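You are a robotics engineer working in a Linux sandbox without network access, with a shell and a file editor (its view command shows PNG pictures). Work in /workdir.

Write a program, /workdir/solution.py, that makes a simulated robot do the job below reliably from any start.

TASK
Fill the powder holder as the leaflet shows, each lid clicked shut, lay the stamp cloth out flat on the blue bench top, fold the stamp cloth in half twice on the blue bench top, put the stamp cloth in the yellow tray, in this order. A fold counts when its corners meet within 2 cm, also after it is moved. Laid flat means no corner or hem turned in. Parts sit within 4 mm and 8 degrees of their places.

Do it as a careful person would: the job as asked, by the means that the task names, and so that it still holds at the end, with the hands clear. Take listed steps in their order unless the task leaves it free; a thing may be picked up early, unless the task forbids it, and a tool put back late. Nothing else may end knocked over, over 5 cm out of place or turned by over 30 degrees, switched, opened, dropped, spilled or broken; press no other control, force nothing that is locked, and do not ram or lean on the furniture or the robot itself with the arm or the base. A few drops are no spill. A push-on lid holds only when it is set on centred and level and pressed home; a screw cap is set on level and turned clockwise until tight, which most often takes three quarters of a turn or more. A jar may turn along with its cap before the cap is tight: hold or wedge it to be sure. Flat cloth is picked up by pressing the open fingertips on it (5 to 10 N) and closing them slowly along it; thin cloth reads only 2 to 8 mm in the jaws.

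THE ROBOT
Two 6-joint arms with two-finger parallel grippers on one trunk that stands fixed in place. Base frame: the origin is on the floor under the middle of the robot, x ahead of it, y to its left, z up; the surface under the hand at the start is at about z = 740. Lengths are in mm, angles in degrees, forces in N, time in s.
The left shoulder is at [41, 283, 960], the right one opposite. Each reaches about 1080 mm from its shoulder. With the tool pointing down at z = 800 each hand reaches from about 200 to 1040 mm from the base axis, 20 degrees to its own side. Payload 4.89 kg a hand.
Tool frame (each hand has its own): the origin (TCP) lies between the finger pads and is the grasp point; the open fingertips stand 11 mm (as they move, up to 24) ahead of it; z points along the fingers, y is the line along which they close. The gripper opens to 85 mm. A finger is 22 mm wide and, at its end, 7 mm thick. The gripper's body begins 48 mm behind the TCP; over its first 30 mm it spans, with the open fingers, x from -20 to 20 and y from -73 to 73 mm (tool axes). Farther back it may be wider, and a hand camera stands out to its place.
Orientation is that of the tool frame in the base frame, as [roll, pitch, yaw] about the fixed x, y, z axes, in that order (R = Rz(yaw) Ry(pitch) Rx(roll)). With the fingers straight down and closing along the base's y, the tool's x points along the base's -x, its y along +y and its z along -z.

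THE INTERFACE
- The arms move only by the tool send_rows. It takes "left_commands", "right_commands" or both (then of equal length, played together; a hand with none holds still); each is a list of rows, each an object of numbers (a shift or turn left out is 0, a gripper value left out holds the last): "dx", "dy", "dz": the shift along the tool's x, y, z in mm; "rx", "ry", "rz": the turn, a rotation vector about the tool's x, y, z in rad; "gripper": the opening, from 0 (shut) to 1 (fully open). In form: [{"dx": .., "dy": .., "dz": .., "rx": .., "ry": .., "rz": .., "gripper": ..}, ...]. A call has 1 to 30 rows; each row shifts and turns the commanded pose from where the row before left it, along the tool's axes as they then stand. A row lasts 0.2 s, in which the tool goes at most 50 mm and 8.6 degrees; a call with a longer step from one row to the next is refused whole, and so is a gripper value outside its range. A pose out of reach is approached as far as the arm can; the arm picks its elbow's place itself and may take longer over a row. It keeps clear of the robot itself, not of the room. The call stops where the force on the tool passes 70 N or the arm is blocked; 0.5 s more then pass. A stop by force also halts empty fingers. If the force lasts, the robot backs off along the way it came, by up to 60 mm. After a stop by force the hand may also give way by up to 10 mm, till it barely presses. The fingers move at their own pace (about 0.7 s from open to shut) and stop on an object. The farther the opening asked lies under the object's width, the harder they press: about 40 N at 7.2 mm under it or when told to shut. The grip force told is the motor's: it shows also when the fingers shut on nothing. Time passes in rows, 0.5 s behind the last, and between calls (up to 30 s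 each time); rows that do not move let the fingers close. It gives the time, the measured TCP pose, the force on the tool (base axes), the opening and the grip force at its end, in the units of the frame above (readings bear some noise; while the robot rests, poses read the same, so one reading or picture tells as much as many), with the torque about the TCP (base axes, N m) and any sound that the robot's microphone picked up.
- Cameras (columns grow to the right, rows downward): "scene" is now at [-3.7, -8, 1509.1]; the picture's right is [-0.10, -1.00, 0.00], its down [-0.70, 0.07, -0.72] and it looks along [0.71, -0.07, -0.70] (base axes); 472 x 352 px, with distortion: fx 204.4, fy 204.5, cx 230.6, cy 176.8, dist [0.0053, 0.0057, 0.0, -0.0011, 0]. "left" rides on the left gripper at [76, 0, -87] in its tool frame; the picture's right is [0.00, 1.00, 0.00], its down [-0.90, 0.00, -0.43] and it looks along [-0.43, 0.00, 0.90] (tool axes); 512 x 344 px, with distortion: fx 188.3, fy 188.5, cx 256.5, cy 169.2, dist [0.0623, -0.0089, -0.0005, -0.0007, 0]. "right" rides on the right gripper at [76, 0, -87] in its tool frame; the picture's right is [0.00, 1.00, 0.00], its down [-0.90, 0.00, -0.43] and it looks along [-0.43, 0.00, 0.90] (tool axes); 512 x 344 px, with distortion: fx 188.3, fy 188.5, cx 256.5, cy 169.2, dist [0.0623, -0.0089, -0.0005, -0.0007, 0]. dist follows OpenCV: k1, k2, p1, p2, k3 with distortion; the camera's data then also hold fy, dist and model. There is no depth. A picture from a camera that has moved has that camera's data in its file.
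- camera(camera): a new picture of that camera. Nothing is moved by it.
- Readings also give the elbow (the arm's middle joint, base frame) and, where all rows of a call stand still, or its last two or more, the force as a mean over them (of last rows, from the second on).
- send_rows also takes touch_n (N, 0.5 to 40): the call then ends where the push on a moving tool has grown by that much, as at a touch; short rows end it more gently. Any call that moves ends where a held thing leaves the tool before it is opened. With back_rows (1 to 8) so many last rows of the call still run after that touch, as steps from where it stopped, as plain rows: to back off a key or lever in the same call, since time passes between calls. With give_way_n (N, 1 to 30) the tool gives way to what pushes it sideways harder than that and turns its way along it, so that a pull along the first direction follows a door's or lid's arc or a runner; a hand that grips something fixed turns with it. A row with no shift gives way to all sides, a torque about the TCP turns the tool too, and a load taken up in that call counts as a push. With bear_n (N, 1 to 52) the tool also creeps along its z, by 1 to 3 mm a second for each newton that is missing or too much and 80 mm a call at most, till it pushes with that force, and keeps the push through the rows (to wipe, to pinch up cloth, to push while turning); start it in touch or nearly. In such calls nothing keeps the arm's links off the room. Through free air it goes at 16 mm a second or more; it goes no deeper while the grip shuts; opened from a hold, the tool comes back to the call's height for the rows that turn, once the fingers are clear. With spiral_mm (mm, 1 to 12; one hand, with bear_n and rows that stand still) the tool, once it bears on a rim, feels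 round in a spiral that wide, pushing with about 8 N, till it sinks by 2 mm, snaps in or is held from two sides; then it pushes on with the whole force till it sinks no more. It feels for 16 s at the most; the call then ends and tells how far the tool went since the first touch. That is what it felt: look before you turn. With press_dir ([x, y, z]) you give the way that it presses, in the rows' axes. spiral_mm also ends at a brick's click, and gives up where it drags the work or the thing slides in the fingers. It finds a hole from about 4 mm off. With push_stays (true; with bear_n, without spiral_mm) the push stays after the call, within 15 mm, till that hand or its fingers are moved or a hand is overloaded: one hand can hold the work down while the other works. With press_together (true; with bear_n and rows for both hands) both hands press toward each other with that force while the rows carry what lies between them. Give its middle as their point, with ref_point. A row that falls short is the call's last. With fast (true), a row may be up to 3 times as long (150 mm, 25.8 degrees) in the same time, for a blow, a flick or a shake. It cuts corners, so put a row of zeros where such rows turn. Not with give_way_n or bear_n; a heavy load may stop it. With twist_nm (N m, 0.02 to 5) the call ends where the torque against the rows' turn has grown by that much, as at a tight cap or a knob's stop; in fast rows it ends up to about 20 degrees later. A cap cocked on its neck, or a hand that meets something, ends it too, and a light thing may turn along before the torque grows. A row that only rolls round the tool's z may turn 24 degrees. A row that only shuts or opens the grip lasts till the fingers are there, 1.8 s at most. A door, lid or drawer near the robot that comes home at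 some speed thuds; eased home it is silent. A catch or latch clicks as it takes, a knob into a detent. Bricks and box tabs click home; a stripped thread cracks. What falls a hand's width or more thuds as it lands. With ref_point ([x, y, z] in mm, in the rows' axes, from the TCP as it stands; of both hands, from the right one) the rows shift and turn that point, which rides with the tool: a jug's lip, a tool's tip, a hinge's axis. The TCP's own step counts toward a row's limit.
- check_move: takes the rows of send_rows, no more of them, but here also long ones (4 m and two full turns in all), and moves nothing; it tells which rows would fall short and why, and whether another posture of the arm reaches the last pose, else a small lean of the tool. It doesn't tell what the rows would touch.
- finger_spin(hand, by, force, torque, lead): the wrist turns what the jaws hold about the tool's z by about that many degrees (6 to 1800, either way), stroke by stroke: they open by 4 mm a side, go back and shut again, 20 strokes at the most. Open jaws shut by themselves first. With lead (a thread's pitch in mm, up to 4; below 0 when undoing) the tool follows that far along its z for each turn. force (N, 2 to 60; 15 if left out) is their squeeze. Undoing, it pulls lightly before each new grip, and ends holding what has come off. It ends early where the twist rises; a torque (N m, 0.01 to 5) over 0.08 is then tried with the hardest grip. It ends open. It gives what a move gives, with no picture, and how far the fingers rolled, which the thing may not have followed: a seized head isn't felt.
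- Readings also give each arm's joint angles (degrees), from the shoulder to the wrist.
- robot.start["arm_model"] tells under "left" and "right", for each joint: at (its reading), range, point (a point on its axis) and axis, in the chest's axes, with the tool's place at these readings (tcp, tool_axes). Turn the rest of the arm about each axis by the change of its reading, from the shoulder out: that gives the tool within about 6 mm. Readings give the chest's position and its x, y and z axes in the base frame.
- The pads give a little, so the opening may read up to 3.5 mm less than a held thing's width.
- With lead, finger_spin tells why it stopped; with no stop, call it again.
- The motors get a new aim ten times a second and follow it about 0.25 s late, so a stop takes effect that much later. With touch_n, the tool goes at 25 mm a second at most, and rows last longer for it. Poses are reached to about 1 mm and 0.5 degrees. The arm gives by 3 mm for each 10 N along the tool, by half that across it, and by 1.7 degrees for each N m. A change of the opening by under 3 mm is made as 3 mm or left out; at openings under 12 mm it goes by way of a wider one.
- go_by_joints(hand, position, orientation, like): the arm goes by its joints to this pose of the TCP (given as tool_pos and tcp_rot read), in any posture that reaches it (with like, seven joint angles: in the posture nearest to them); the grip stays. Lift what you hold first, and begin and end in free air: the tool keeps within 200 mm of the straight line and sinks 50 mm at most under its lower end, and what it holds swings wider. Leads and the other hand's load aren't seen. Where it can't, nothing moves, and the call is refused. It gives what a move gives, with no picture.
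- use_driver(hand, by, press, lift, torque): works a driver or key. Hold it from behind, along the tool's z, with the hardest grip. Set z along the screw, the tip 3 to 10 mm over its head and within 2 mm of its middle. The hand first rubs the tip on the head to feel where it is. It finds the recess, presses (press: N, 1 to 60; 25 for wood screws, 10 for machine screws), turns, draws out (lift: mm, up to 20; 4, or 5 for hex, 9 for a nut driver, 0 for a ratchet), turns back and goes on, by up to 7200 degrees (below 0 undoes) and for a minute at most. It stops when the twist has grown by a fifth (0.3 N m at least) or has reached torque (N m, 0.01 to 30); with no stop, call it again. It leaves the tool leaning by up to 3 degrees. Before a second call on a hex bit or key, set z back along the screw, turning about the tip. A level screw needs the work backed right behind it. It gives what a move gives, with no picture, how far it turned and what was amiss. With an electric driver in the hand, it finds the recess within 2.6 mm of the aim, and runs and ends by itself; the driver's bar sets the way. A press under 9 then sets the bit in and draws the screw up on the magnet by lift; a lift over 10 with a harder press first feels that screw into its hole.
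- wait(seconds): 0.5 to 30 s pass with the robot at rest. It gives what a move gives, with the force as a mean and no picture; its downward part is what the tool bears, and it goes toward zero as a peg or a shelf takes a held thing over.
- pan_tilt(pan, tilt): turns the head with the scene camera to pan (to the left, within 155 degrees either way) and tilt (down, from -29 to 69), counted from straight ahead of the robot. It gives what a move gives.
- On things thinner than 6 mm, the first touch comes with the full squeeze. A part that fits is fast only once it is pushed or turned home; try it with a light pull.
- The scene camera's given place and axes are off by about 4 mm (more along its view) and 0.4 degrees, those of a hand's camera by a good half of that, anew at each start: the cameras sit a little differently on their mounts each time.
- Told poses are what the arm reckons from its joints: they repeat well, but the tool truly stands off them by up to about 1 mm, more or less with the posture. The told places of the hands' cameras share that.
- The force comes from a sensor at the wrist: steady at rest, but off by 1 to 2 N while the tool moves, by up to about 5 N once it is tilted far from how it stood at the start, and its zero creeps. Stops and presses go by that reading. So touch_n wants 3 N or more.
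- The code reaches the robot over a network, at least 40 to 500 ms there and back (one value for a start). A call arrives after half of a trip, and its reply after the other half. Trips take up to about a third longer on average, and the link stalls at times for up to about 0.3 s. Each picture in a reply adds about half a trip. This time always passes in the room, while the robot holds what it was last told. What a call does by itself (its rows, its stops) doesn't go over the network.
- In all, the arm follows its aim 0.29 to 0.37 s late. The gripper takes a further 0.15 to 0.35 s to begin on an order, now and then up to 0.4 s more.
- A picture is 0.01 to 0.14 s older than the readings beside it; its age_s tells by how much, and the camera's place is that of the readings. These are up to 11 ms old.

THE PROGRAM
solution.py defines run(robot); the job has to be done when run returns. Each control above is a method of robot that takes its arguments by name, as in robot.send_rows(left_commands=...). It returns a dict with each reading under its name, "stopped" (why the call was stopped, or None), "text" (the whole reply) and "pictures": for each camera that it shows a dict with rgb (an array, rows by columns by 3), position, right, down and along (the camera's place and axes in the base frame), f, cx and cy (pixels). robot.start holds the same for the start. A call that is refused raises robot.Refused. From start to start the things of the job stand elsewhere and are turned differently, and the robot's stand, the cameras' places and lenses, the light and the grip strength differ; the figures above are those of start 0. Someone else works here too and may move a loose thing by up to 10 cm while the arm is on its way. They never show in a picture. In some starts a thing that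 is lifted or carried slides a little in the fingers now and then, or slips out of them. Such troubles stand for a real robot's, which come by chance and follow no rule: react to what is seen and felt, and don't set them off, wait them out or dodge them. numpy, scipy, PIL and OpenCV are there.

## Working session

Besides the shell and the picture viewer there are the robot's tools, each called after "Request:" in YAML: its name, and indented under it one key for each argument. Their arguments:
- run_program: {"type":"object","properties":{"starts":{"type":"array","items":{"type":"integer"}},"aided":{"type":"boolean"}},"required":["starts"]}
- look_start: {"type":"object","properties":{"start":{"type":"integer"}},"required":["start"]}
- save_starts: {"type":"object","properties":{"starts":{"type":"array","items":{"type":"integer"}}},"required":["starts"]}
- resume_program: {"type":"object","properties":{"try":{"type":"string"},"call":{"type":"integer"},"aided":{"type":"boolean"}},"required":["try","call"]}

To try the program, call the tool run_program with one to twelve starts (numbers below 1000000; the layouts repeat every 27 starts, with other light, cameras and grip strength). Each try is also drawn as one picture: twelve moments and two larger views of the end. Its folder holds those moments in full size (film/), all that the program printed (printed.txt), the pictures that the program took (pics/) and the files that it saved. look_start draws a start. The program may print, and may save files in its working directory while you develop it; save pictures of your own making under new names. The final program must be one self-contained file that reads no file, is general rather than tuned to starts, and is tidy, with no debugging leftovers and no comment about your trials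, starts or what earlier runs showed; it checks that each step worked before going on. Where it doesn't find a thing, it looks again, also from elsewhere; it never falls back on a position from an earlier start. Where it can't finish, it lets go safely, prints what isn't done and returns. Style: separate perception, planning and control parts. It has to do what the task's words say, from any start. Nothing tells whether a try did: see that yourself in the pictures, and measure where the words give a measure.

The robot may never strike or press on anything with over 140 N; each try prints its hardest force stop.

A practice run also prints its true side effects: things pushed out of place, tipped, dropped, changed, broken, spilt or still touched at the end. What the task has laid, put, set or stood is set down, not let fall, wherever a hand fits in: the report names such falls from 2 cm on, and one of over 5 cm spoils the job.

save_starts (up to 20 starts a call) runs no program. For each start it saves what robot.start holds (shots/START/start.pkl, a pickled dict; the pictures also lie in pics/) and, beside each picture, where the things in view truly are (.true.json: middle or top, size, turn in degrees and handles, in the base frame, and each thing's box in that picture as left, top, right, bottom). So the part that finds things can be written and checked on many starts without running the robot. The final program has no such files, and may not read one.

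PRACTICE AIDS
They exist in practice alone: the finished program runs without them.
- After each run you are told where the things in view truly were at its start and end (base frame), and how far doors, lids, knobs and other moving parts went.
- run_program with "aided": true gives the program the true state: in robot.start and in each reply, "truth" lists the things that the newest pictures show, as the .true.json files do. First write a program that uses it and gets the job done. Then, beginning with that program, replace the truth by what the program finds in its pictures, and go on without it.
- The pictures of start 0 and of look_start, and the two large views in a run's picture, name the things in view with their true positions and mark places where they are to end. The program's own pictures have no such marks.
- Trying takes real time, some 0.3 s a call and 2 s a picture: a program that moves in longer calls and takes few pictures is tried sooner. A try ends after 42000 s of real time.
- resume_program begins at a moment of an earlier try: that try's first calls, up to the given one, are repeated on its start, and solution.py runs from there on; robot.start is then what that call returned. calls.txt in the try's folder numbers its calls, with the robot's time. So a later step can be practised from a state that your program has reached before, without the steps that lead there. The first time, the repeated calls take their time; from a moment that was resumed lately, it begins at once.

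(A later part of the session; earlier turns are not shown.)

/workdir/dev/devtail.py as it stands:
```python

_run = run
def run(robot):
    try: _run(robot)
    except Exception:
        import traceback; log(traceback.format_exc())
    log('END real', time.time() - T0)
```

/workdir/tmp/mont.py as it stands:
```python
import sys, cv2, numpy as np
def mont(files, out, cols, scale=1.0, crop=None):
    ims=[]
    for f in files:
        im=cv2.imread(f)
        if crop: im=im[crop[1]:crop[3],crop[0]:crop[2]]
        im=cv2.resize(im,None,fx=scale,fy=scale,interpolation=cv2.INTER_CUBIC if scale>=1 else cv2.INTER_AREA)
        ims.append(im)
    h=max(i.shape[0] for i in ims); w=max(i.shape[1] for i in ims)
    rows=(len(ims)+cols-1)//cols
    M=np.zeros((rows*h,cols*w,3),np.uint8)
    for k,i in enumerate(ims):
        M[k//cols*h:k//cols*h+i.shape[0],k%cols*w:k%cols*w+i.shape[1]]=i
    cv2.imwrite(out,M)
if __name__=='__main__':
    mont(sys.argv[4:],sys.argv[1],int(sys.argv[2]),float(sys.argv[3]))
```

Request:
run_program:
  starts: [300,327,354,381,313,340,367,394]
  aided: true

```text
start 300: the program ran to its end; ended at 138 s after 63 calls; force stops 0; side effects: none; picture: runs/010_start300/film.png
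truly, at the start (base frame, mm): powder holder middle [988.0, -119.0, 749.0], turned -109.0 degrees; champagne powder jar middle [879.0, 239.0, 757.0], turned 128.0 degrees; white powder jar middle [758.0, 338.0, 757.0], turned -137.0 degrees; teal powder jar middle [647.0, 134.0, 757.0], turned 59.0 degrees; ruby powder jar middle [745.0, 462.0, 757.0], turned 150.0 degrees; anti static dabber middle [818.0, 246.0, 776.0], turned -10.0 degrees; powder brush middle [890.0, 327.0, 776.0], turned -151.0 degrees; gold jar lid middle [666.0, 384.0, 746.0], turned -114.0 degrees; white jar lid middle [777.0, 105.0, 746.0], turned 163.0 degrees; teal jar lid middle [674.0, 243.0, 746.0], turned 117.0 degrees; red jar lid middle [746.0, 202.0, 746.0], turned -180.0 degrees; stamp cloth middle [724.0, -159.0, 755.0], its own corners [[732.0, -82.0, 742.0], [814.0, -104.0, 741.0], [791.0, -271.0, 746.0], [588.0, -231.0, 756.0]], 38% lying open; blue bench top top [869.0, -75.0, 740.0], turned -90.0 degrees; cloth tray top [786.0, -443.0, 744.0], turned -94.0 degrees; yellow tray middle [786.0, -443.0, 751.0], turned -94.0 degrees
truly, at the end (base frame, mm): powder holder middle [988.0, -119.0, 749.0], turned -109.0 degrees; champagne powder jar middle [879.0, 239.0, 757.0], turned 128.0 degrees; white powder jar middle [758.0, 338.0, 757.0], turned -137.0 degrees; teal powder jar middle [647.0, 134.0, 757.0], turned 59.0 degrees; ruby powder jar middle [745.0, 462.0, 757.0], turned 150.0 degrees; anti static dabber middle [818.0, 246.0, 776.0], turned -10.0 degrees; powder brush middle [890.0, 327.0, 776.0], turned -151.0 degrees; gold jar lid middle [666.0, 384.0, 746.0], turned -114.0 degrees; white jar lid middle [777.0, 105.0, 746.0], turned 163.0 degrees; teal jar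 lid middle [674.0, 243.0, 746.0], turned 117.0 degrees; red jar lid middle [746.0, 202.0, 746.0], turned -180.0 degrees; stamp cloth middle [672.0, -177.0, 738.0], its own corners [[576.0, -176.0, 644.0], [592.0, -244.0, 740.0], [867.0, -143.0, 743.0], [637.0, -221.0, 743.0]], 37% lying open; blue bench top top [869.0, -75.0, 740.0], turned -90.0 degrees; cloth tray top [786.0, -443.0, 744.0], turned -94.0 degrees; powder leaflet middle [1036.0, 312.0, 873.0], turned -89.0 degrees

start 327: the program ran to its end; ended at 152 s after 63 calls; force stops 0; side effects: none; picture: runs/010_start327/film.png
truly, at the start (base frame, mm): powder holder middle [988.0, -119.0, 749.0], turned -109.0 degrees; champagne powder jar middle [879.0, 239.0, 757.0], turned 128.0 degrees; white powder jar middle [758.0, 338.0, 757.0], turned -137.0 degrees; teal powder jar middle [647.0, 134.0, 757.0], turned 59.0 degrees; ruby powder jar middle [745.0, 462.0, 757.0], turned 150.0 degrees; anti static dabber middle [818.0, 246.0, 776.0], turned -10.0 degrees; powder brush middle [890.0, 327.0, 776.0], turned -151.0 degrees; gold jar lid middle [666.0, 384.0, 746.0], turned -114.0 degrees; white jar lid middle [777.0, 105.0, 746.0], turned 163.0 degrees; teal jar lid middle [674.0, 243.0, 746.0], turned 117.0 degrees; red jar lid middle [746.0, 202.0, 746.0], turned -180.0 degrees; stamp cloth middle [724.0, -159.0, 755.0], its own corners [[732.0, -82.0, 742.0], [814.0, -104.0, 741.0], [791.0, -271.0, 746.0], [588.0, -231.0, 756.0]], 38% lying open; blue bench top top [869.0, -75.0, 740.0], turned -90.0 degrees; cloth tray top [786.0, -443.0, 744.0], turned -94.0 degrees; yellow tray middle [786.0, -443.0, 751.0], turned -94.0 degrees; powder leaflet middle [1036.0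, 312.0, 873.0], turned -89.0 degrees
truly, at the end (base frame, mm): powder holder middle [988.0, -119.0, 749.0], turned -109.0 degrees; champagne powder jar middle [879.0, 239.0, 757.0], turned 128.0 degrees; white powder jar middle [758.0, 338.0, 757.0], turned -137.0 degrees; teal powder jar middle [647.0, 134.0, 757.0], turned 59.0 degrees; ruby powder jar middle [745.0, 462.0, 757.0], turned 150.0 degrees; anti static dabber middle [818.0, 246.0, 776.0], turned -10.0 degrees; powder brush middle [890.0, 327.0, 776.0], turned -151.0 degrees; gold jar lid middle [666.0, 384.0, 746.0], turned -114.0 degrees; white jar lid middle [777.0, 105.0, 746.0], turned 163.0 degrees; teal jar lid middle [674.0, 243.0, 746.0], turned 117.0 degrees; red jar lid middle [746.0, 202.0, 746.0], turned -180.0 degrees; stamp cloth middle [722.0, -20.0, 752.0], its own corners [[702.0, 62.0, 741.0], [716.0, 27.0, 741.0], [668.0, -60.0, 752.0], [673.0, -17.0, 741.0]], 26% lying open; blue bench top top [869.0, -75.0, 740.0], turned -90.0 degrees; cloth tray top [786.0, -443.0, 744.0], turned -94.0 degrees; powder leaflet middle [1036.0, 312.0, 873.0], turned -89.0 degrees

start 354: the program ran to its end; ended at 136 s after 63 calls; force stops 0; side effects: none; picture: runs/010_start354/film.png
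truly, at the start (base frame, mm): powder holder middle [988.0, -119.0, 749.0], turned -109.0 degrees; champagne powder jar middle [879.0, 239.0, 757.0], turned 128.0 degrees; white powder jar middle [758.0, 338.0, 757.0], turned -137.0 degrees; teal powder jar middle [647.0, 134.0, 757.0], turned 59.0 degrees; ruby powder jar middle [745.0, 462.0, 757.0], turned 150.0 degrees; anti static dabber middle [818.0, 246.0, 776.0], turned -10.0 degrees; powder brush middle [890.0, 327.0, 776.0], turned -151.0 degrees; gold jar lid middle [666.0, 384.0, 746.0], turned -114.0 degrees; white jar lid middle [777.0, 105.0, 746.0], turned 163.0 degrees; teal jar lid middle [674.0, 243.0, 746.0], turned 117.0 degrees; red jar lid middle [746.0, 202.0, 746.0], turned -180.0 degrees; stamp cloth middle [724.0, -159.0, 755.0], its own corners [[732.0, -82.0, 742.0], [814.0, -104.0, 741.0], [791.0, -271.0, 746.0], [588.0, -231.0, 756.0]], 38% lying open; blue bench top top [869.0, -75.0, 740.0], turned -90.0 degrees; cloth tray top [786.0, -443.0, 744.0], turned -94.0 degrees; powder leaflet middle [1036.0, 312.0, 873.0], turned -89.0 degrees; yellow tray middle [786.0, -443.0, 751.0], turned -94.0 degrees
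truly, at the end (base frame, mm): powder holder middle [988.0, -119.0, 749.0], turned -109.0 degrees; champagne powder jar middle [879.0, 239.0, 757.0], turned 128.0 degrees; white powder jar middle [758.0, 338.0, 757.0], turned -137.0 degrees; teal powder jar middle [647.0, 134.0, 757.0], turned 59.0 degrees; ruby powder jar middle [745.0, 462.0, 757.0], turned 150.0 degrees; anti static dabber middle [818.0, 246.0, 776.0], turned -10.0 degrees; powder brush middle [890.0, 327.0, 776.0], turned -151.0 degrees; gold jar lid middle [666.0, 384.0, 746.0], turned -114.0 degrees; white jar lid middle [754.0, 118.0, 746.0], turned 147.0 degrees; teal jar lid middle [674.0, 243.0, 746.0], turned 117.0 degrees; red jar lid middle [746.0, 202.0, 746.0], turned -180.0 degrees; stamp cloth middle [722.0, 8.0, 747.0], its own corners [[612.0, 106.0, 741.0], [676.0, 116.0, 745.0], [835.0, -47.0, 741.0], [711.0, -169.0, 741.0]], 58% lying open; blue bench top top [869.0, -75.0, 740.0], turned -90.0 degrees; cloth tray top [786.0, -443.0, 744.0], turned -94.0 degrees; powder leaflet middle [1036.0, 312.0, 873.0], turned -89.0 degrees

start 381: the program ran to its end; ended at 133 s after 63 calls; force stops 0; side effects: none; picture: runs/010_start381/film.png
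truly, at the start (base frame, mm): powder holder middle [988.0, -119.0, 749.0], turned -109.0 degrees; champagne powder jar middle [879.0, 239.0, 757.0], turned 128.0 degrees; white powder jar middle [758.0, 338.0, 757.0], turned -137.0 degrees; teal powder jar middle [647.0, 134.0, 757.0], turned 59.0 degrees; ruby powder jar middle [745.0, 462.0, 757.0], turned 150.0 degrees; anti static dabber middle [818.0, 246.0, 776.0], turned -10.0 degrees; powder brush middle [890.0, 327.0, 776.0], turned -151.0 degrees; gold jar lid middle [666.0, 384.0, 746.0], turned -114.0 degrees; white jar lid middle [777.0, 105.0, 746.0], turned 163.0 degrees; teal jar lid middle [674.0, 243.0, 746.0], turned 117.0 degrees; red jar lid middle [746.0, 202.0, 746.0], turned -180.0 degrees; stamp cloth middle [724.0, -159.0, 755.0], its own corners [[732.0, -82.0, 742.0], [814.0, -104.0, 741.0], [791.0, -271.0, 746.0], [588.0, -231.0, 756.0]], 38% lying open; blue bench top top [869.0, -75.0, 740.0], turned -90.0 degrees; cloth tray top [786.0, -443.0, 744.0], turned -94.0 degrees; yellow tray middle [786.0, -443.0, 751.0], turned -94.0 degrees
truly, at the end (base frame, mm): powder holder middle [988.0, -119.0, 749.0], turned -109.0 degrees; champagne powder jar middle [879.0, 239.0, 757.0], turned 128.0 degrees; white powder jar middle [758.0, 338.0, 757.0], turned -137.0 degrees; teal powder jar middle [647.0, 134.0, 757.0], turned 59.0 degrees; ruby powder jar middle [745.0, 462.0, 757.0], turned 150.0 degrees; anti static dabber middle [818.0, 246.0, 776.0], turned -10.0 degrees; powder brush middle [890.0, 327.0, 776.0], turned -151.0 degrees; gold jar lid middle [666.0, 384.0, 746.0], turned -114.0 degrees; white jar lid middle [782.0, 107.0, 746.0], turned 169.0 degrees; teal jar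 lid middle [674.0, 243.0, 746.0], turned 117.0 degrees; red jar lid middle [746.0, 202.0, 746.0], turned -180.0 degrees; stamp cloth middle [699.0, -78.0, 745.0], its own corners [[617.0, 79.0, 741.0], [780.0, -37.0, 741.0], [650.0, -201.0, 753.0], [619.0, -213.0, 741.0]], 62% lying open; blue bench top top [869.0, -75.0, 740.0], turned -90.0 degrees; cloth tray top [786.0, -443.0, 744.0], turned -94.0 degrees; powder leaflet middle [1036.0, 312.0, 873.0], turned -89.0 degrees

start 313: the program ran to its end; ended at 133 s after 63 calls; force stops 0; side effects: none; picture: runs/010_start313/film.png
truly, at the start (base frame, mm): powder holder middle [959.0, -36.0, 749.0], turned -94.0 degrees; champagne powder jar middle [797.0, 99.0, 757.0], turned -18.0 degrees; white powder jar middle [706.0, 279.0, 757.0], turned -80.0 degrees; teal powder jar middle [749.0, 187.0, 757.0], turned 169.0 degrees; anti static dabber middle [792.0, 344.0, 776.0], turned -93.0 degrees; powder brush middle [714.0, 111.0, 776.0], turned -127.0 degrees; gold jar lid middle [668.0, 350.0, 746.0], turned -112.0 degrees; white jar lid middle [676.0, 510.0, 746.0], turned -15.0 degrees; teal jar lid middle [789.0, 443.0, 746.0], turned -43.0 degrees; red jar lid middle [871.0, 304.0, 746.0], turned -9.0 degrees; stamp cloth middle [760.0, -99.0, 754.0], its own corners [[783.0, -14.0, 741.0], [835.0, -70.0, 741.0], [795.0, -224.0, 741.0], [619.0, -151.0, 741.0]], 37% lying open; blue bench top top [869.0, -25.0, 740.0], turned -90.0 degrees; cloth tray top [773.0, -371.0, 744.0], turned -93.0 degrees; yellow tray middle [773.0, -371.0, 751.0], turned -93.0 degrees
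truly, at the end (base frame, mm): powder holder middle [959.0, -36.0, 749.0], turned -94.0 degrees; champagne powder jar middle [797.0, 99.0, 757.0], turned -18.0 degrees; white powder jar middle [706.0, 279.0, 757.0], turned -80.0 degrees; teal powder jar middle [749.0, 187.0, 757.0], turned 169.0 degrees; ruby powder jar middle [815.0, 516.0, 757.0], turned 72.0 degrees; anti static dabber middle [792.0, 344.0, 776.0], turned -93.0 degrees; powder brush middle [715.0, 142.0, 754.0], turned -68.0 degrees; gold jar lid middle [668.0, 350.0, 746.0], turned -112.0 degrees; white jar lid middle [676.0, 510.0, 746.0], turned -15.0 degrees; teal jar lid middle [789.0, 443.0, 746.0], turned -43.0 degrees; red jar lid middle [871.0, 304.0, 746.0], turned -9.0 degrees; stamp cloth middle [774.0, 35.0, 753.0], its own corners [[615.0, 107.0, 741.0], [848.0, 81.0, 741.0], [828.0, 22.0, 742.0], [845.0, 54.0, 741.0]], 37% lying open; blue bench top top [869.0, -25.0, 740.0], turned -90.0 degrees; cloth tray top [773.0, -371.0, 744.0], turned -93.0 degrees; powder leaflet middle [1039.0, 370.0, 873.0], turned -90.0 degrees; yellow tray middle [773.0, -371.0, 751.0], turned -93.0 degrees

start 340: the program ran to its end; ended at 133 s after 63 calls; force stops 2, the hardest at 82 N; side effects: none; picture: runs/010_start340/film.png
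truly, at the start (base frame, mm): powder holder middle [959.0, -36.0, 749.0], turned -94.0 degrees; champagne powder jar middle [797.0, 99.0, 757.0], turned -18.0 degrees; white powder jar middle [706.0, 279.0, 757.0], turned -80.0 degrees; teal powder jar middle [749.0, 187.0, 757.0], turned 169.0 degrees; ruby powder jar middle [815.0, 516.0, 757.0], turned 72.0 degrees; anti static dabber middle [792.0, 344.0, 776.0], turned -93.0 degrees; powder brush middle [714.0, 111.0, 776.0], turned -127.0 degrees; gold jar lid middle [668.0, 350.0, 746.0], turned -112.0 degrees; white jar lid middle [676.0, 510.0, 746.0], turned -15.0 degrees; teal jar lid middle [789.0, 443.0, 746.0], turned -43.0 degrees; red jar lid middle [871.0, 304.0, 746.0], turned -9.0 degrees; stamp cloth middle [760.0, -99.0, 754.0], its own corners [[783.0, -14.0, 741.0], [835.0, -70.0, 741.0], [795.0, -224.0, 741.0], [619.0, -151.0, 741.0]], 37% lying open; blue bench top top [869.0, -25.0, 740.0], turned -90.0 degrees; cloth tray top [773.0, -371.0, 744.0], turned -93.0 degrees; yellow tray middle [773.0, -371.0, 751.0], turned -93.0 degrees
truly, at the end (base frame, mm): powder holder middle [959.0, -36.0, 749.0], turned -94.0 degrees; champagne powder jar middle [797.0, 99.0, 757.0], turned -18.0 degrees; white powder jar middle [706.0, 279.0, 757.0], turned -80.0 degrees; teal powder jar middle [749.0, 187.0, 757.0], turned 169.0 degrees; ruby powder jar middle [815.0, 516.0, 757.0], turned 72.0 degrees; anti static dabber middle [792.0, 344.0, 776.0], turned -93.0 degrees; powder brush middle [715.0, 116.0, 776.0], turned -128.0 degrees; gold jar lid middle [668.0, 350.0, 746.0], turned -112.0 degrees; white jar lid middle [676.0, 510.0, 746.0], turned -15.0 degrees; teal jar lid middle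 [789.0, 443.0, 746.0], turned -43.0 degrees; red jar lid middle [871.0, 304.0, 746.0], turned -9.0 degrees; stamp cloth middle [769.0, -164.0, 751.0], its own corners [[848.0, -198.0, 741.0], [795.0, -94.0, 743.0], [812.0, -174.0, 743.0], [608.0, -176.0, 741.0]], 39% lying open; blue bench top top [869.0, -25.0, 740.0], turned -90.0 degrees; cloth tray top [773.0, -371.0, 744.0], turned -93.0 degrees; powder leaflet middle [1039.0, 370.0, 873.0], turned -90.0 degrees; yellow tray middle [773.0, -371.0, 751.0], turned -93.0 degrees

start 367: the program ran to its end; ended at 140 s after 63 calls; force stops 2, the hardest at 78 N; side effects: none; picture: runs/010_start367/film.png
truly, at the start (base frame, mm): powder holder middle [959.0, -36.0, 749.0], turned -94.0 degrees; champagne powder jar middle [797.0, 99.0, 757.0], turned -18.0 degrees; white powder jar middle [706.0, 279.0, 757.0], turned -80.0 degrees; teal powder jar middle [749.0, 187.0, 757.0], turned 169.0 degrees; ruby powder jar middle [815.0, 516.0, 757.0], turned 72.0 degrees; anti static dabber middle [792.0, 344.0, 776.0], turned -93.0 degrees; powder brush middle [714.0, 111.0, 776.0], turned -127.0 degrees; gold jar lid middle [668.0, 350.0, 746.0], turned -112.0 degrees; white jar lid middle [676.0, 510.0, 746.0], turned -15.0 degrees; teal jar lid middle [789.0, 443.0, 746.0], turned -43.0 degrees; red jar lid middle [871.0, 304.0, 746.0], turned -9.0 degrees; stamp cloth middle [760.0, -99.0, 754.0], its own corners [[783.0, -14.0, 741.0], [835.0, -70.0, 741.0], [795.0, -224.0, 741.0], [619.0, -151.0, 741.0]], 37% lying open; blue bench top top [869.0, -25.0, 740.0], turned -90.0 degrees; cloth tray top [773.0, -371.0, 744.0], turned -93.0 degrees; yellow tray middle [773.0, -371.0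, 751.0], turned -93.0 degrees
truly, at the end (base frame, mm): powder holder middle [959.0, -36.0, 749.0], turned -94.0 degrees; champagne powder jar middle [791.0, 100.0, 757.0], turned -5.0 degrees; white powder jar middle [706.0, 279.0, 757.0], turned -80.0 degrees; teal powder jar middle [749.0, 187.0, 757.0], turned 169.0 degrees; ruby powder jar middle [815.0, 516.0, 757.0], turned 72.0 degrees; anti static dabber middle [792.0, 344.0, 776.0], turned -93.0 degrees; powder brush middle [714.0, 110.0, 776.0], turned -127.0 degrees; gold jar lid middle [668.0, 350.0, 746.0], turned -112.0 degrees; white jar lid middle [676.0, 510.0, 746.0], turned -15.0 degrees; teal jar lid middle [789.0, 443.0, 746.0], turned -43.0 degrees; red jar lid middle [871.0, 304.0, 746.0], turned -9.0 degrees; stamp cloth middle [687.0, -78.0, 746.0], its own corners [[647.0, 96.0, 741.0], [841.0, -50.0, 741.0], [616.0, -195.0, 751.0], [610.0, -192.0, 741.0]], 59% lying open; blue bench top top [869.0, -25.0, 740.0], turned -90.0 degrees; cloth tray top [773.0, -371.0, 744.0], turned -93.0 degrees; powder leaflet middle [1039.0, 370.0, 873.0], turned -90.0 degrees; yellow tray middle [773.0, -371.0, 751.0], turned -93.0 degrees

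start 394: the program ran to its end; ended at 164 s after 63 calls; force stops 0; side effects: none; picture: runs/010_start394/film.png
truly, at the start (base frame, mm): powder holder middle [959.0, -36.0, 749.0], turned -94.0 degrees; champagne powder jar middle [797.0, 99.0, 757.0], turned -18.0 degrees; white powder jar middle [706.0, 279.0, 757.0], turned -80.0 degrees; teal powder jar middle [749.0, 187.0, 757.0], turned 169.0 degrees; ruby powder jar middle [815.0, 516.0, 757.0], turned 72.0 degrees; anti static dabber middle [792.0, 344.0, 776.0], turned -93.0 degrees; powder brush middle [714.0, 111.0, 776.0], turned -127.0 degrees; gold jar lid middle [668.0, 350.0, 746.0], turned -112.0 degrees; white jar lid middle [676.0, 510.0, 746.0], turned -15.0 degrees; teal jar lid middle [789.0, 443.0, 746.0], turned -43.0 degrees; red jar lid middle [871.0, 304.0, 746.0], turned -9.0 degrees; stamp cloth middle [760.0, -99.0, 754.0], its own corners [[783.0, -14.0, 741.0], [835.0, -70.0, 741.0], [795.0, -224.0, 741.0], [619.0, -151.0, 741.0]], 37% lying open; blue bench top top [869.0, -25.0, 740.0], turned -90.0 degrees; cloth tray top [773.0, -371.0, 744.0], turned -93.0 degrees; yellow tray middle [773.0, -371.0, 751.0], turned -93.0 degrees; powder leaflet middle [1039.0, 370.0, 873.0], turned -90.0 degrees
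truly, at the end (base frame, mm): powder holder middle [959.0, -36.0, 749.0], turned -94.0 degrees; champagne powder jar middle [797.0, 99.0, 757.0], turned -18.0 degrees; white powder jar middle [706.0, 279.0, 757.0], turned -80.0 degrees; teal powder jar middle [749.0, 187.0, 757.0], turned 169.0 degrees; ruby powder jar middle [815.0, 516.0, 757.0], turned 72.0 degrees; anti static dabber middle [792.0, 344.0, 776.0], turned -93.0 degrees; powder brush middle [714.0, 111.0, 776.0], turned -127.0 degrees; gold jar lid middle [668.0, 350.0, 746.0], turned -112.0 degrees; white jar lid middle [676.0, 510.0, 746.0], turned -15.0 degrees; teal jar lid middle [789.0, 443.0, 746.0], turned -43.0 degrees; red jar lid middle [871.0, 304.0, 746.0], turned -9.0 degrees; stamp cloth middle [778.0, -54.0, 744.0], its own corners [[686.0, 56.0, 742.0], [817.0, 22.0, 741.0], [863.0, -213.0, 744.0], [629.0, -155.0, 741.0]], 77% lying open; blue bench top top [869.0, -25.0, 740.0], turned -90.0 degrees; cloth tray top [773.0, -371.0, 744.0], turned -93.0 degrees; powder leaflet middle [1039.0, 370.0, 873.0], turned -90.0 degrees; yellow tray middle [773.0, -371.0, 751.0], turned -93.0 degrees
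```

```bash
cd /workdir && cut -c1-170 runs/010_start354/log.txt | head -52; f=""; for s in 300 327 354 381 313 340 367 394; do for k in 1 2 3; do f="$f runs/010_start$s/top_$k.png"; done; done; python3 tmp/mont.py tmp/a.png 6 0.65 $f
```

```text
   0 [[732, -82, 2], [814, -104, 1], [791, -271, 6], [588, -231, 16]] open 0.4 top 784.0 sides [85, 169, 207, 208]
pinched t=19.5/133 | l [816, -94, 768, 0, 12, 0] F=[1.3, 0.6, 8.0] w=2.1 | r [780, -258, 766, 134, 0, 0] F=[-2.3, -0.3, 7.3] w=2.1
lifted t=21.0/149 | l [815, -94, 813, 0, 12, 0] F=[-0.4, -0.4, 0.7] w=2.1 | r [779, -258, 812, 134, 0, 0] F=[0.2, -0.2, -0.9] w=2.1
   up [[731, 56, 63], [727, 11, 254], [744, -150, 278], [729, -164, 65]] open 0.2 top 1020.0 sides [196, 164, 214, 220]
span 235 t=26.5/199 | l [730, 58, 1031, 12, 0, 0] F=[-0.2, -0.9, -0.1] w=2.1 | r [730, -177, 1032, 146, 0, 0] F=[-0.3, 0.5, -0.2] w=2.1
   stretched [[723, 86, 61], [728, 47, 255], [744, -187, 278], [707, -192, 61]] open 0.2 top 1020.0 sides [198, 236, 220, 278]
   front [[540, 89, -156], [547, 45, 37], [564, -186, 59], [531, -193, -157]] open 0.2 top 802.0 sides [198, 233, 219, 282]
laid t=35.2/284 | l [850, 56, 768, 12, 0, 0] F=[-0.6, 0.0, 3.5] w=2.1 | r [850, -176, 766, 146, 0, 0] F=[-1.1, 0.2, 4.3] w=2.1
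   laid [[611, 86, 1], [846, 43, 1], [865, -186, 12], [626, -208, 1]] open 0.9 top 764.0 sides [239, 230, 240, 294]
   1 [[610, 86, 1], [841, 43, 1], [867, -189, 8], [626, -208, 1]] open 0.9 top 761.0 sides [235, 234, 242, 294]
pinched t=53.8/388 | l [628, 69, 766, -100, 0, 0] F=[0.4, -2.3, 6.3] w=1.5 | r [643, -192, 766, 94, 0, 0] F=[-1.2, -0.8, 8.6] w=0.0
   ! 54.9 ['stopped in row 3 (right hand): the held thing left the tool; the commanded pose is now the measured one']
lifted t=54.9/407 | l [627, 69, 797, -100, 0, 0] F=[-0.1, -0.8, 0.1] w=1.5 | r [642, -192, 797, 95, 0, 0] F=[-0.4, -0.4, -0.4] w=0.0
   up [[734, 55, 266], [721, 86, 58], [788, -109, 6], [606, 53, 10]] open 0.3 top 1010.0 sides [211, 213, 244, 286]
span 235 t=59.5/448 | l [731, 58, 1032, -103, 0, 0] F=[-0.1, -0.5, 0.4] w=1.5 | r [729, -177, 1032, 91, 0, 0] F=[-0.2, 0.5, -0.3] w=0.0
   stretched [[735, 76, 266], [704, 71, 60], [787, -106, 6], [611, 65, 8]] open 0.3 top 1011.0 sides [208, 203, 245, 286]
   back [[912, 73, 228], [885, 85, 21], [790, -79, 4], [797, 10, 3]] open 0.3 top 976.0 sides [209, 190, 89, 260]
laid t=67.6/526 | l [626, 57, 770, -104, 0, 0] F=[-0.5, 0.1, 1.4] w=1.5 | r [626, -174, 765, 91, 0, 0] F=[0.0, -0.2, 0.2] w=0.0
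   laid [[630, 76, 2], [819, 105, 1], [791, -81, 6], [786, 9, 3]] open 0.4 top 767.0 sides [191, 188, 90, 170]
   2 [[624, 74, 5], [818, 105, 1], [791, -81, 6], [786, 9, 3]] open 0.4 top 767.0 sides [197, 188, 90, 175]
pinched t=85.8/655 | l [800, 89, 768, -80, 0, 1] F=[1.2, 0.0, 6.8] w=1.5 | r [792, -50, 766, 3, 0, 0] F=[0.0, -0.9, 6.6] w=0.8
lifted t=87.2/675 | l [800, 89, 815, -81, 0, 0] F=[-0.2, -0.1, -0.1] w=1.5 | r [793, -50, 812, 3, 0, 0] F=[-0.3, 0.1, -0.4] w=0.8
   up [[728, 18, 63], [754, 35, 245], [735, -148, 251], [674, -137, 61]] open 0.2 top 1024.0 sides [185, 184, 200, 164]
   ! 93.2 ["stopped in row 16 (left hand): the force on the tool changed by as much as was asked; the commanded pose now lies on the row's line, as far along as t"]
span 210 t=93.2/729 | l [729, 44, 1032, -78, 0, 0] F=[-0.3, -1.9, 0.3] w=1.5 | r [730, -166, 1031, 7, 0, 0] F=[-0.2, 2.2, 0.4] w=0.8
   stretched [[739, 65, 64], [756, 71, 247], [737, -181, 241], [741, -163, 55]] open 0.2 top 1020.0 sides [184, 253, 187, 228]
   front [[548, 67, -155], [576, 69, 28], [558, -178, 22], [556, -161, -166]] open 0.2 top 802.0 sides [185, 248, 189, 228]
laid t=101.9/815 | l [850, 42, 766, -78, 0, 0] F=[-0.2, -1.1, 1.5] w=1.5 | r [851, -163, 774, 6, 0, 0] F=[-1.5, -0.3, 2.9] w=0.8
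   laid [[649, 98, 1], [847, 48, 0], [850, -181, 1], [663, -194, 1]] open 0.8 top 760.0 sides [204, 229, 187, 292]
   3 [[650, 99, 1], [852, 51, 3], [839, -169, 1], [666, -195, 1]] open 0.9 top 770.0 sides [208, 220, 175, 294]
pinched t=123.1/981 | l [835, 40, 766, -103, 0, 0] F=[1.1, -0.4, 6.3] w=4.0 | r [823, -158, 766, 98, 0, 0] F=[-1.9, -0.4, 6.1] w=0.0
fold1 top t=126.1/1008 | l [746, 62, 861, -103, 0, 0] F=[-0.6, -0.9, 0.7] w=1.5 | r [746, -170, 863, 98, 0, 0] F=[-0.3, -0.6, -0.5] w=0.0
   top [[645, 102, 1], [757, 90, 64], [860, -111, 1], [700, -190, 1]] open 0.6 top 846.0 sides [129, 234, 178, 297]
   down [[608, 105, 1], [677, 109, 4], [835, -46, 1], [712, -170, 1]] open 0.6 top 768.0 sides [69, 221, 175, 294]
fold1 down t=129.9/1041 | l [656, 83, 775, -103, 0, 1] F=[0.4, -0.5, 2.5] w=1.5 | r [669, -181, 772, 98, 0, 0] F=[-0.5, -0.3, -0.5] w=0.0
   pressed [[608, 105, 1], [677, 109, 4], [835, -46, 1], [712, -170, 1]] open 0.6 top 768.0 sides [69, 221, 175, 294]
   4 [[612, 106, 1], [676, 116, 5], [835, -47, 1], [711, -169, 1]] open 0.6 top 769.0 sides [65, 228, 174, 292]
END real 1074.4
```

View /workdir/tmp/a.png

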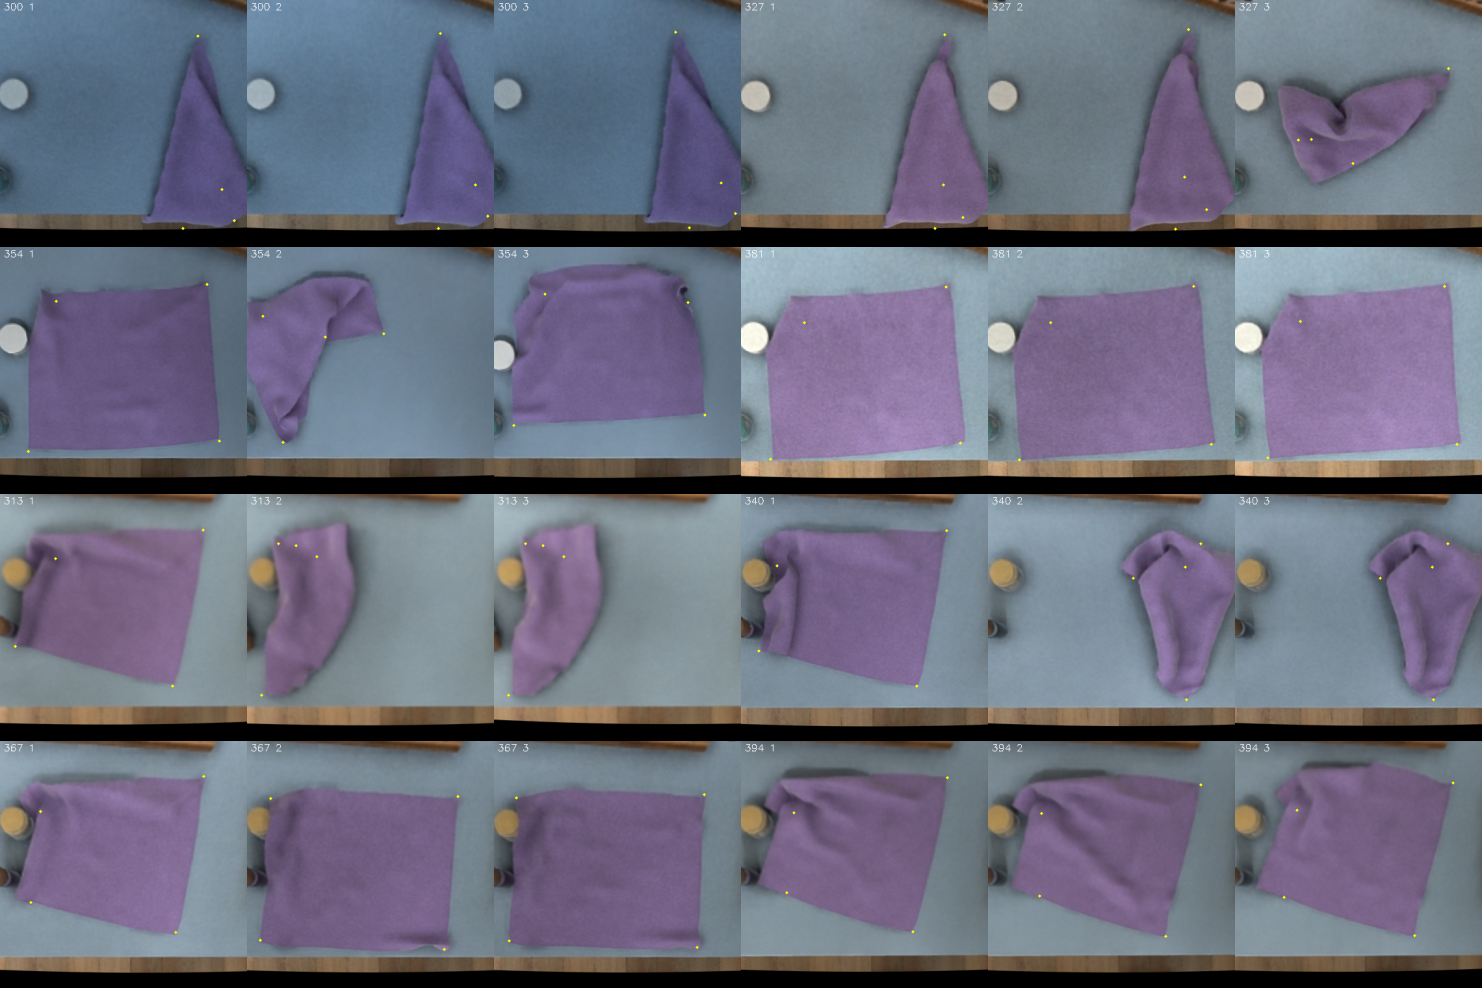

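```bash
cd /workdir && for s in 300 313 327 340 354 367 381 394; do echo == $s; grep -E "^(pinched|lifted|span|laid|fold1 )|held thing" runs/010_start$s/log.txt | sed -E 's/ t=[^|]*//; s/\[[-0-9, ]*\] F=\[[-0-9.]*, [-0-9.]*, ([-0-9.]*)\]/\1/g; s/.*stopped in row [0-9]* \((.).*held.*/LEFT-\1/; s/\| [lr] //g' | sed -E '/^pinched/!s/ [-0-9.]+ w=/ /g' | tr '\n' ';' | sed 's/pinched/\n  P/g'; echo; done; cat runs/010_start381/calls.txt | sed -n 1,24p | tr '\n' ';'
```

```text
== 300

  P6.1 w=0.0 8.5 w=2.3;lifted-0.1 w=0.0 2.3;span 0.0 2.3;laid0.1 w=0.0 2.3;
  P0.7 w=0.0 -0.7 w=0.0;lifted-2.0 w=0.0 0.0;span 0.0 0.0;laid0.0 w=0.0 0.0;
  P-0.8 w=0.0 7.9 w=0.0;lifted-1.8 w=0.0 0.0;span 0.0 0.0;laid0.4 w=0.0 0.0;
  P6.1 w=2.0 7.2 w=0.0;fold1 top-1.5 w=2.0 0.0;fold1 down-1.2 w=2.0 0.0;
== 313

  P7.1 w=6.5 5.9 w=2.1;lifted-1.1 w=2.3 2.1;span 2.3 2.1;laid1.6 w=2.3 2.1;
  P6.6 w=2.1 6.4 w=0.0;lifted-1.4 w=2.1 0.0;span 2.1 0.0;laid3.5 w=2.1 0.0;
  P-0.9 w=0.0 0.9 w=0.0;lifted-1.1 w=0.0 0.0;span 0.0 0.0;laid3.7 w=0.0 0.0;
  P0.4 w=0.0 -0.7 w=0.0;fold1 top-0.4 w=0.0 0.0;fold1 down-0.8 w=0.0 0.0;
== 327

  P6.4 w=0.0 7.3 w=2.8;lifted-0.4 w=0.0 2.8;span 0.0 2.8;laid0.0 w=0.0 2.8;
  P1.8 w=0.0 -1.4 w=0.0;lifted3.7 w=0.0 0.0;span 0.0 0.0;laid0.2 w=0.0 0.0;
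  P7.0 w=0.8 6.0 w=1.2;lifted-0.5 w=0.8 0.8;LEFT-r;span 0.0 0.0;laid0.3 w=0.0 0.0;
  P7.1 w=5.2 7.3 w=0.0;fold1 top0.1 w=2.0 0.0;fold1 down1.5 w=2.0 0.0;
== 340

  P7.5 w=6.8 7.0 w=2.3;lifted-0.6 w=2.0 2.3;span 2.0 2.3;laid2.3 w=2.0 2.3;
  P6.3 w=0.0 6.7 w=2.0;lifted-0.8 w=0.0 2.0;span 0.0 2.0;laid0.3 w=0.0 2.0;
  P1.3 w=0.0 0.8 w=0.0;lifted-0.5 w=0.0 0.0;span 0.0 0.0;laid-2.2 w=0.0 0.0;
  P1.0 w=0.0 -0.2 w=0.0;fold1 top-1.6 w=10.4 0.0;fold1 down6.9 w=1.2 0.0;
== 354

  P8.0 w=2.1 7.3 w=2.1;lifted0.7 w=2.1 2.1;span 2.1 2.1;laid3.5 w=2.1 2.1;
  P6.3 w=1.5 8.6 w=0.0;LEFT-r;lifted0.1 w=1.5 0.0;span 1.5 0.0;laid1.4 w=1.5 0.0;
  P6.8 w=1.5 6.6 w=0.8;lifted-0.1 w=1.5 0.8;span 1.5 0.8;laid1.5 w=1.5 0.8;
  P6.3 w=4.0 6.1 w=0.0;fold1 top0.7 w=1.5 0.0;fold1 down2.5 w=1.5 0.0;
== 367

  P7.2 w=2.2 7.3 w=1.9;lifted-0.1 w=1.9 1.9;span 1.9 1.9;laid2.3 w=1.9 1.9;
  P6.6 w=1.1 6.8 w=7.8;lifted-0.1 w=1.1 2.2;span 0.7 2.2;laid1.1 w=0.4 2.2;
  P7.4 w=0.0 7.6 w=0.0;lifted0.1 w=0.0 0.0;span 0.0 0.0;laid1.0 w=0.0 0.0;
  P6.7 w=0.0 7.9 w=1.9;fold1 top0.5 w=0.0 1.9;fold1 down0.8 w=0.0 1.9;
== 381

  P7.4 w=1.1 8.0 w=2.1;lifted0.2 w=0.8 2.1;span 0.4 2.1;laid0.8 w=0.4 2.1;
  P7.0 w=0.0 6.8 w=0.0;LEFT-l;lifted-0.3 w=0.0 0.0;span 0.0 0.0;laid1.4 w=0.0 0.0;
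  P6.5 w=0.0 6.7 w=0.0;LEFT-l;lifted-0.1 w=0.0 0.0;span 0.0 0.0;laid-0.2 w=0.0 0.0;
  P7.8 w=0.0 8.0 w=1.1;fold1 top-0.1 w=0.0 1.1;fold1 down0.5 w=0.0 1.1;
== 394

  P6.9 w=7.2 6.8 w=1.9;lifted-0.9 w=2.4 1.9;span 2.4 1.9;laid2.6 w=2.4 1.9;
  P6.1 w=1.6 6.0 w=0.0;lifted-0.4 w=0.0 0.0;span 0.0 0.0;laid0.2 w=0.0 0.0;
  P6.8 w=0.0 7.2 w=0.8;lifted-0.4 w=0.0 0.0;span 0.0 0.3;laid2.9 w=0.0 0.3;
  P6.7 w=0.0 6.9 w=0.8;LEFT-r;fold1 top-0.5 w=0.0 0.3;fold1 down0.0 w=0.0 0.3;
1 2.2 s send_rows;2 2.3 s camera;3 4.2 s send_rows;4 7.6 s send_rows;5 9.8 s send_rows;6 10.9 s send_rows;7 14.4 s send_rows;8 15.9 s send_rows;9 18.3 s send_rows;10 21.6 s send_rows;11 21.6 s camera;12 25.0 s send_rows;13 28.9 s send_rows;14 30.4 s send_rows;15 32.1 s send_rows;16 33.7 s send_rows;17 37.3 s send_rows;18 37.3 s camera;19 39.9 s send_rows;20 42.1 s send_rows;21 44.3 s send_rows;22 45.4 s send_rows;23 53.1 s send_rows;24 54.2 s send_rows;
```

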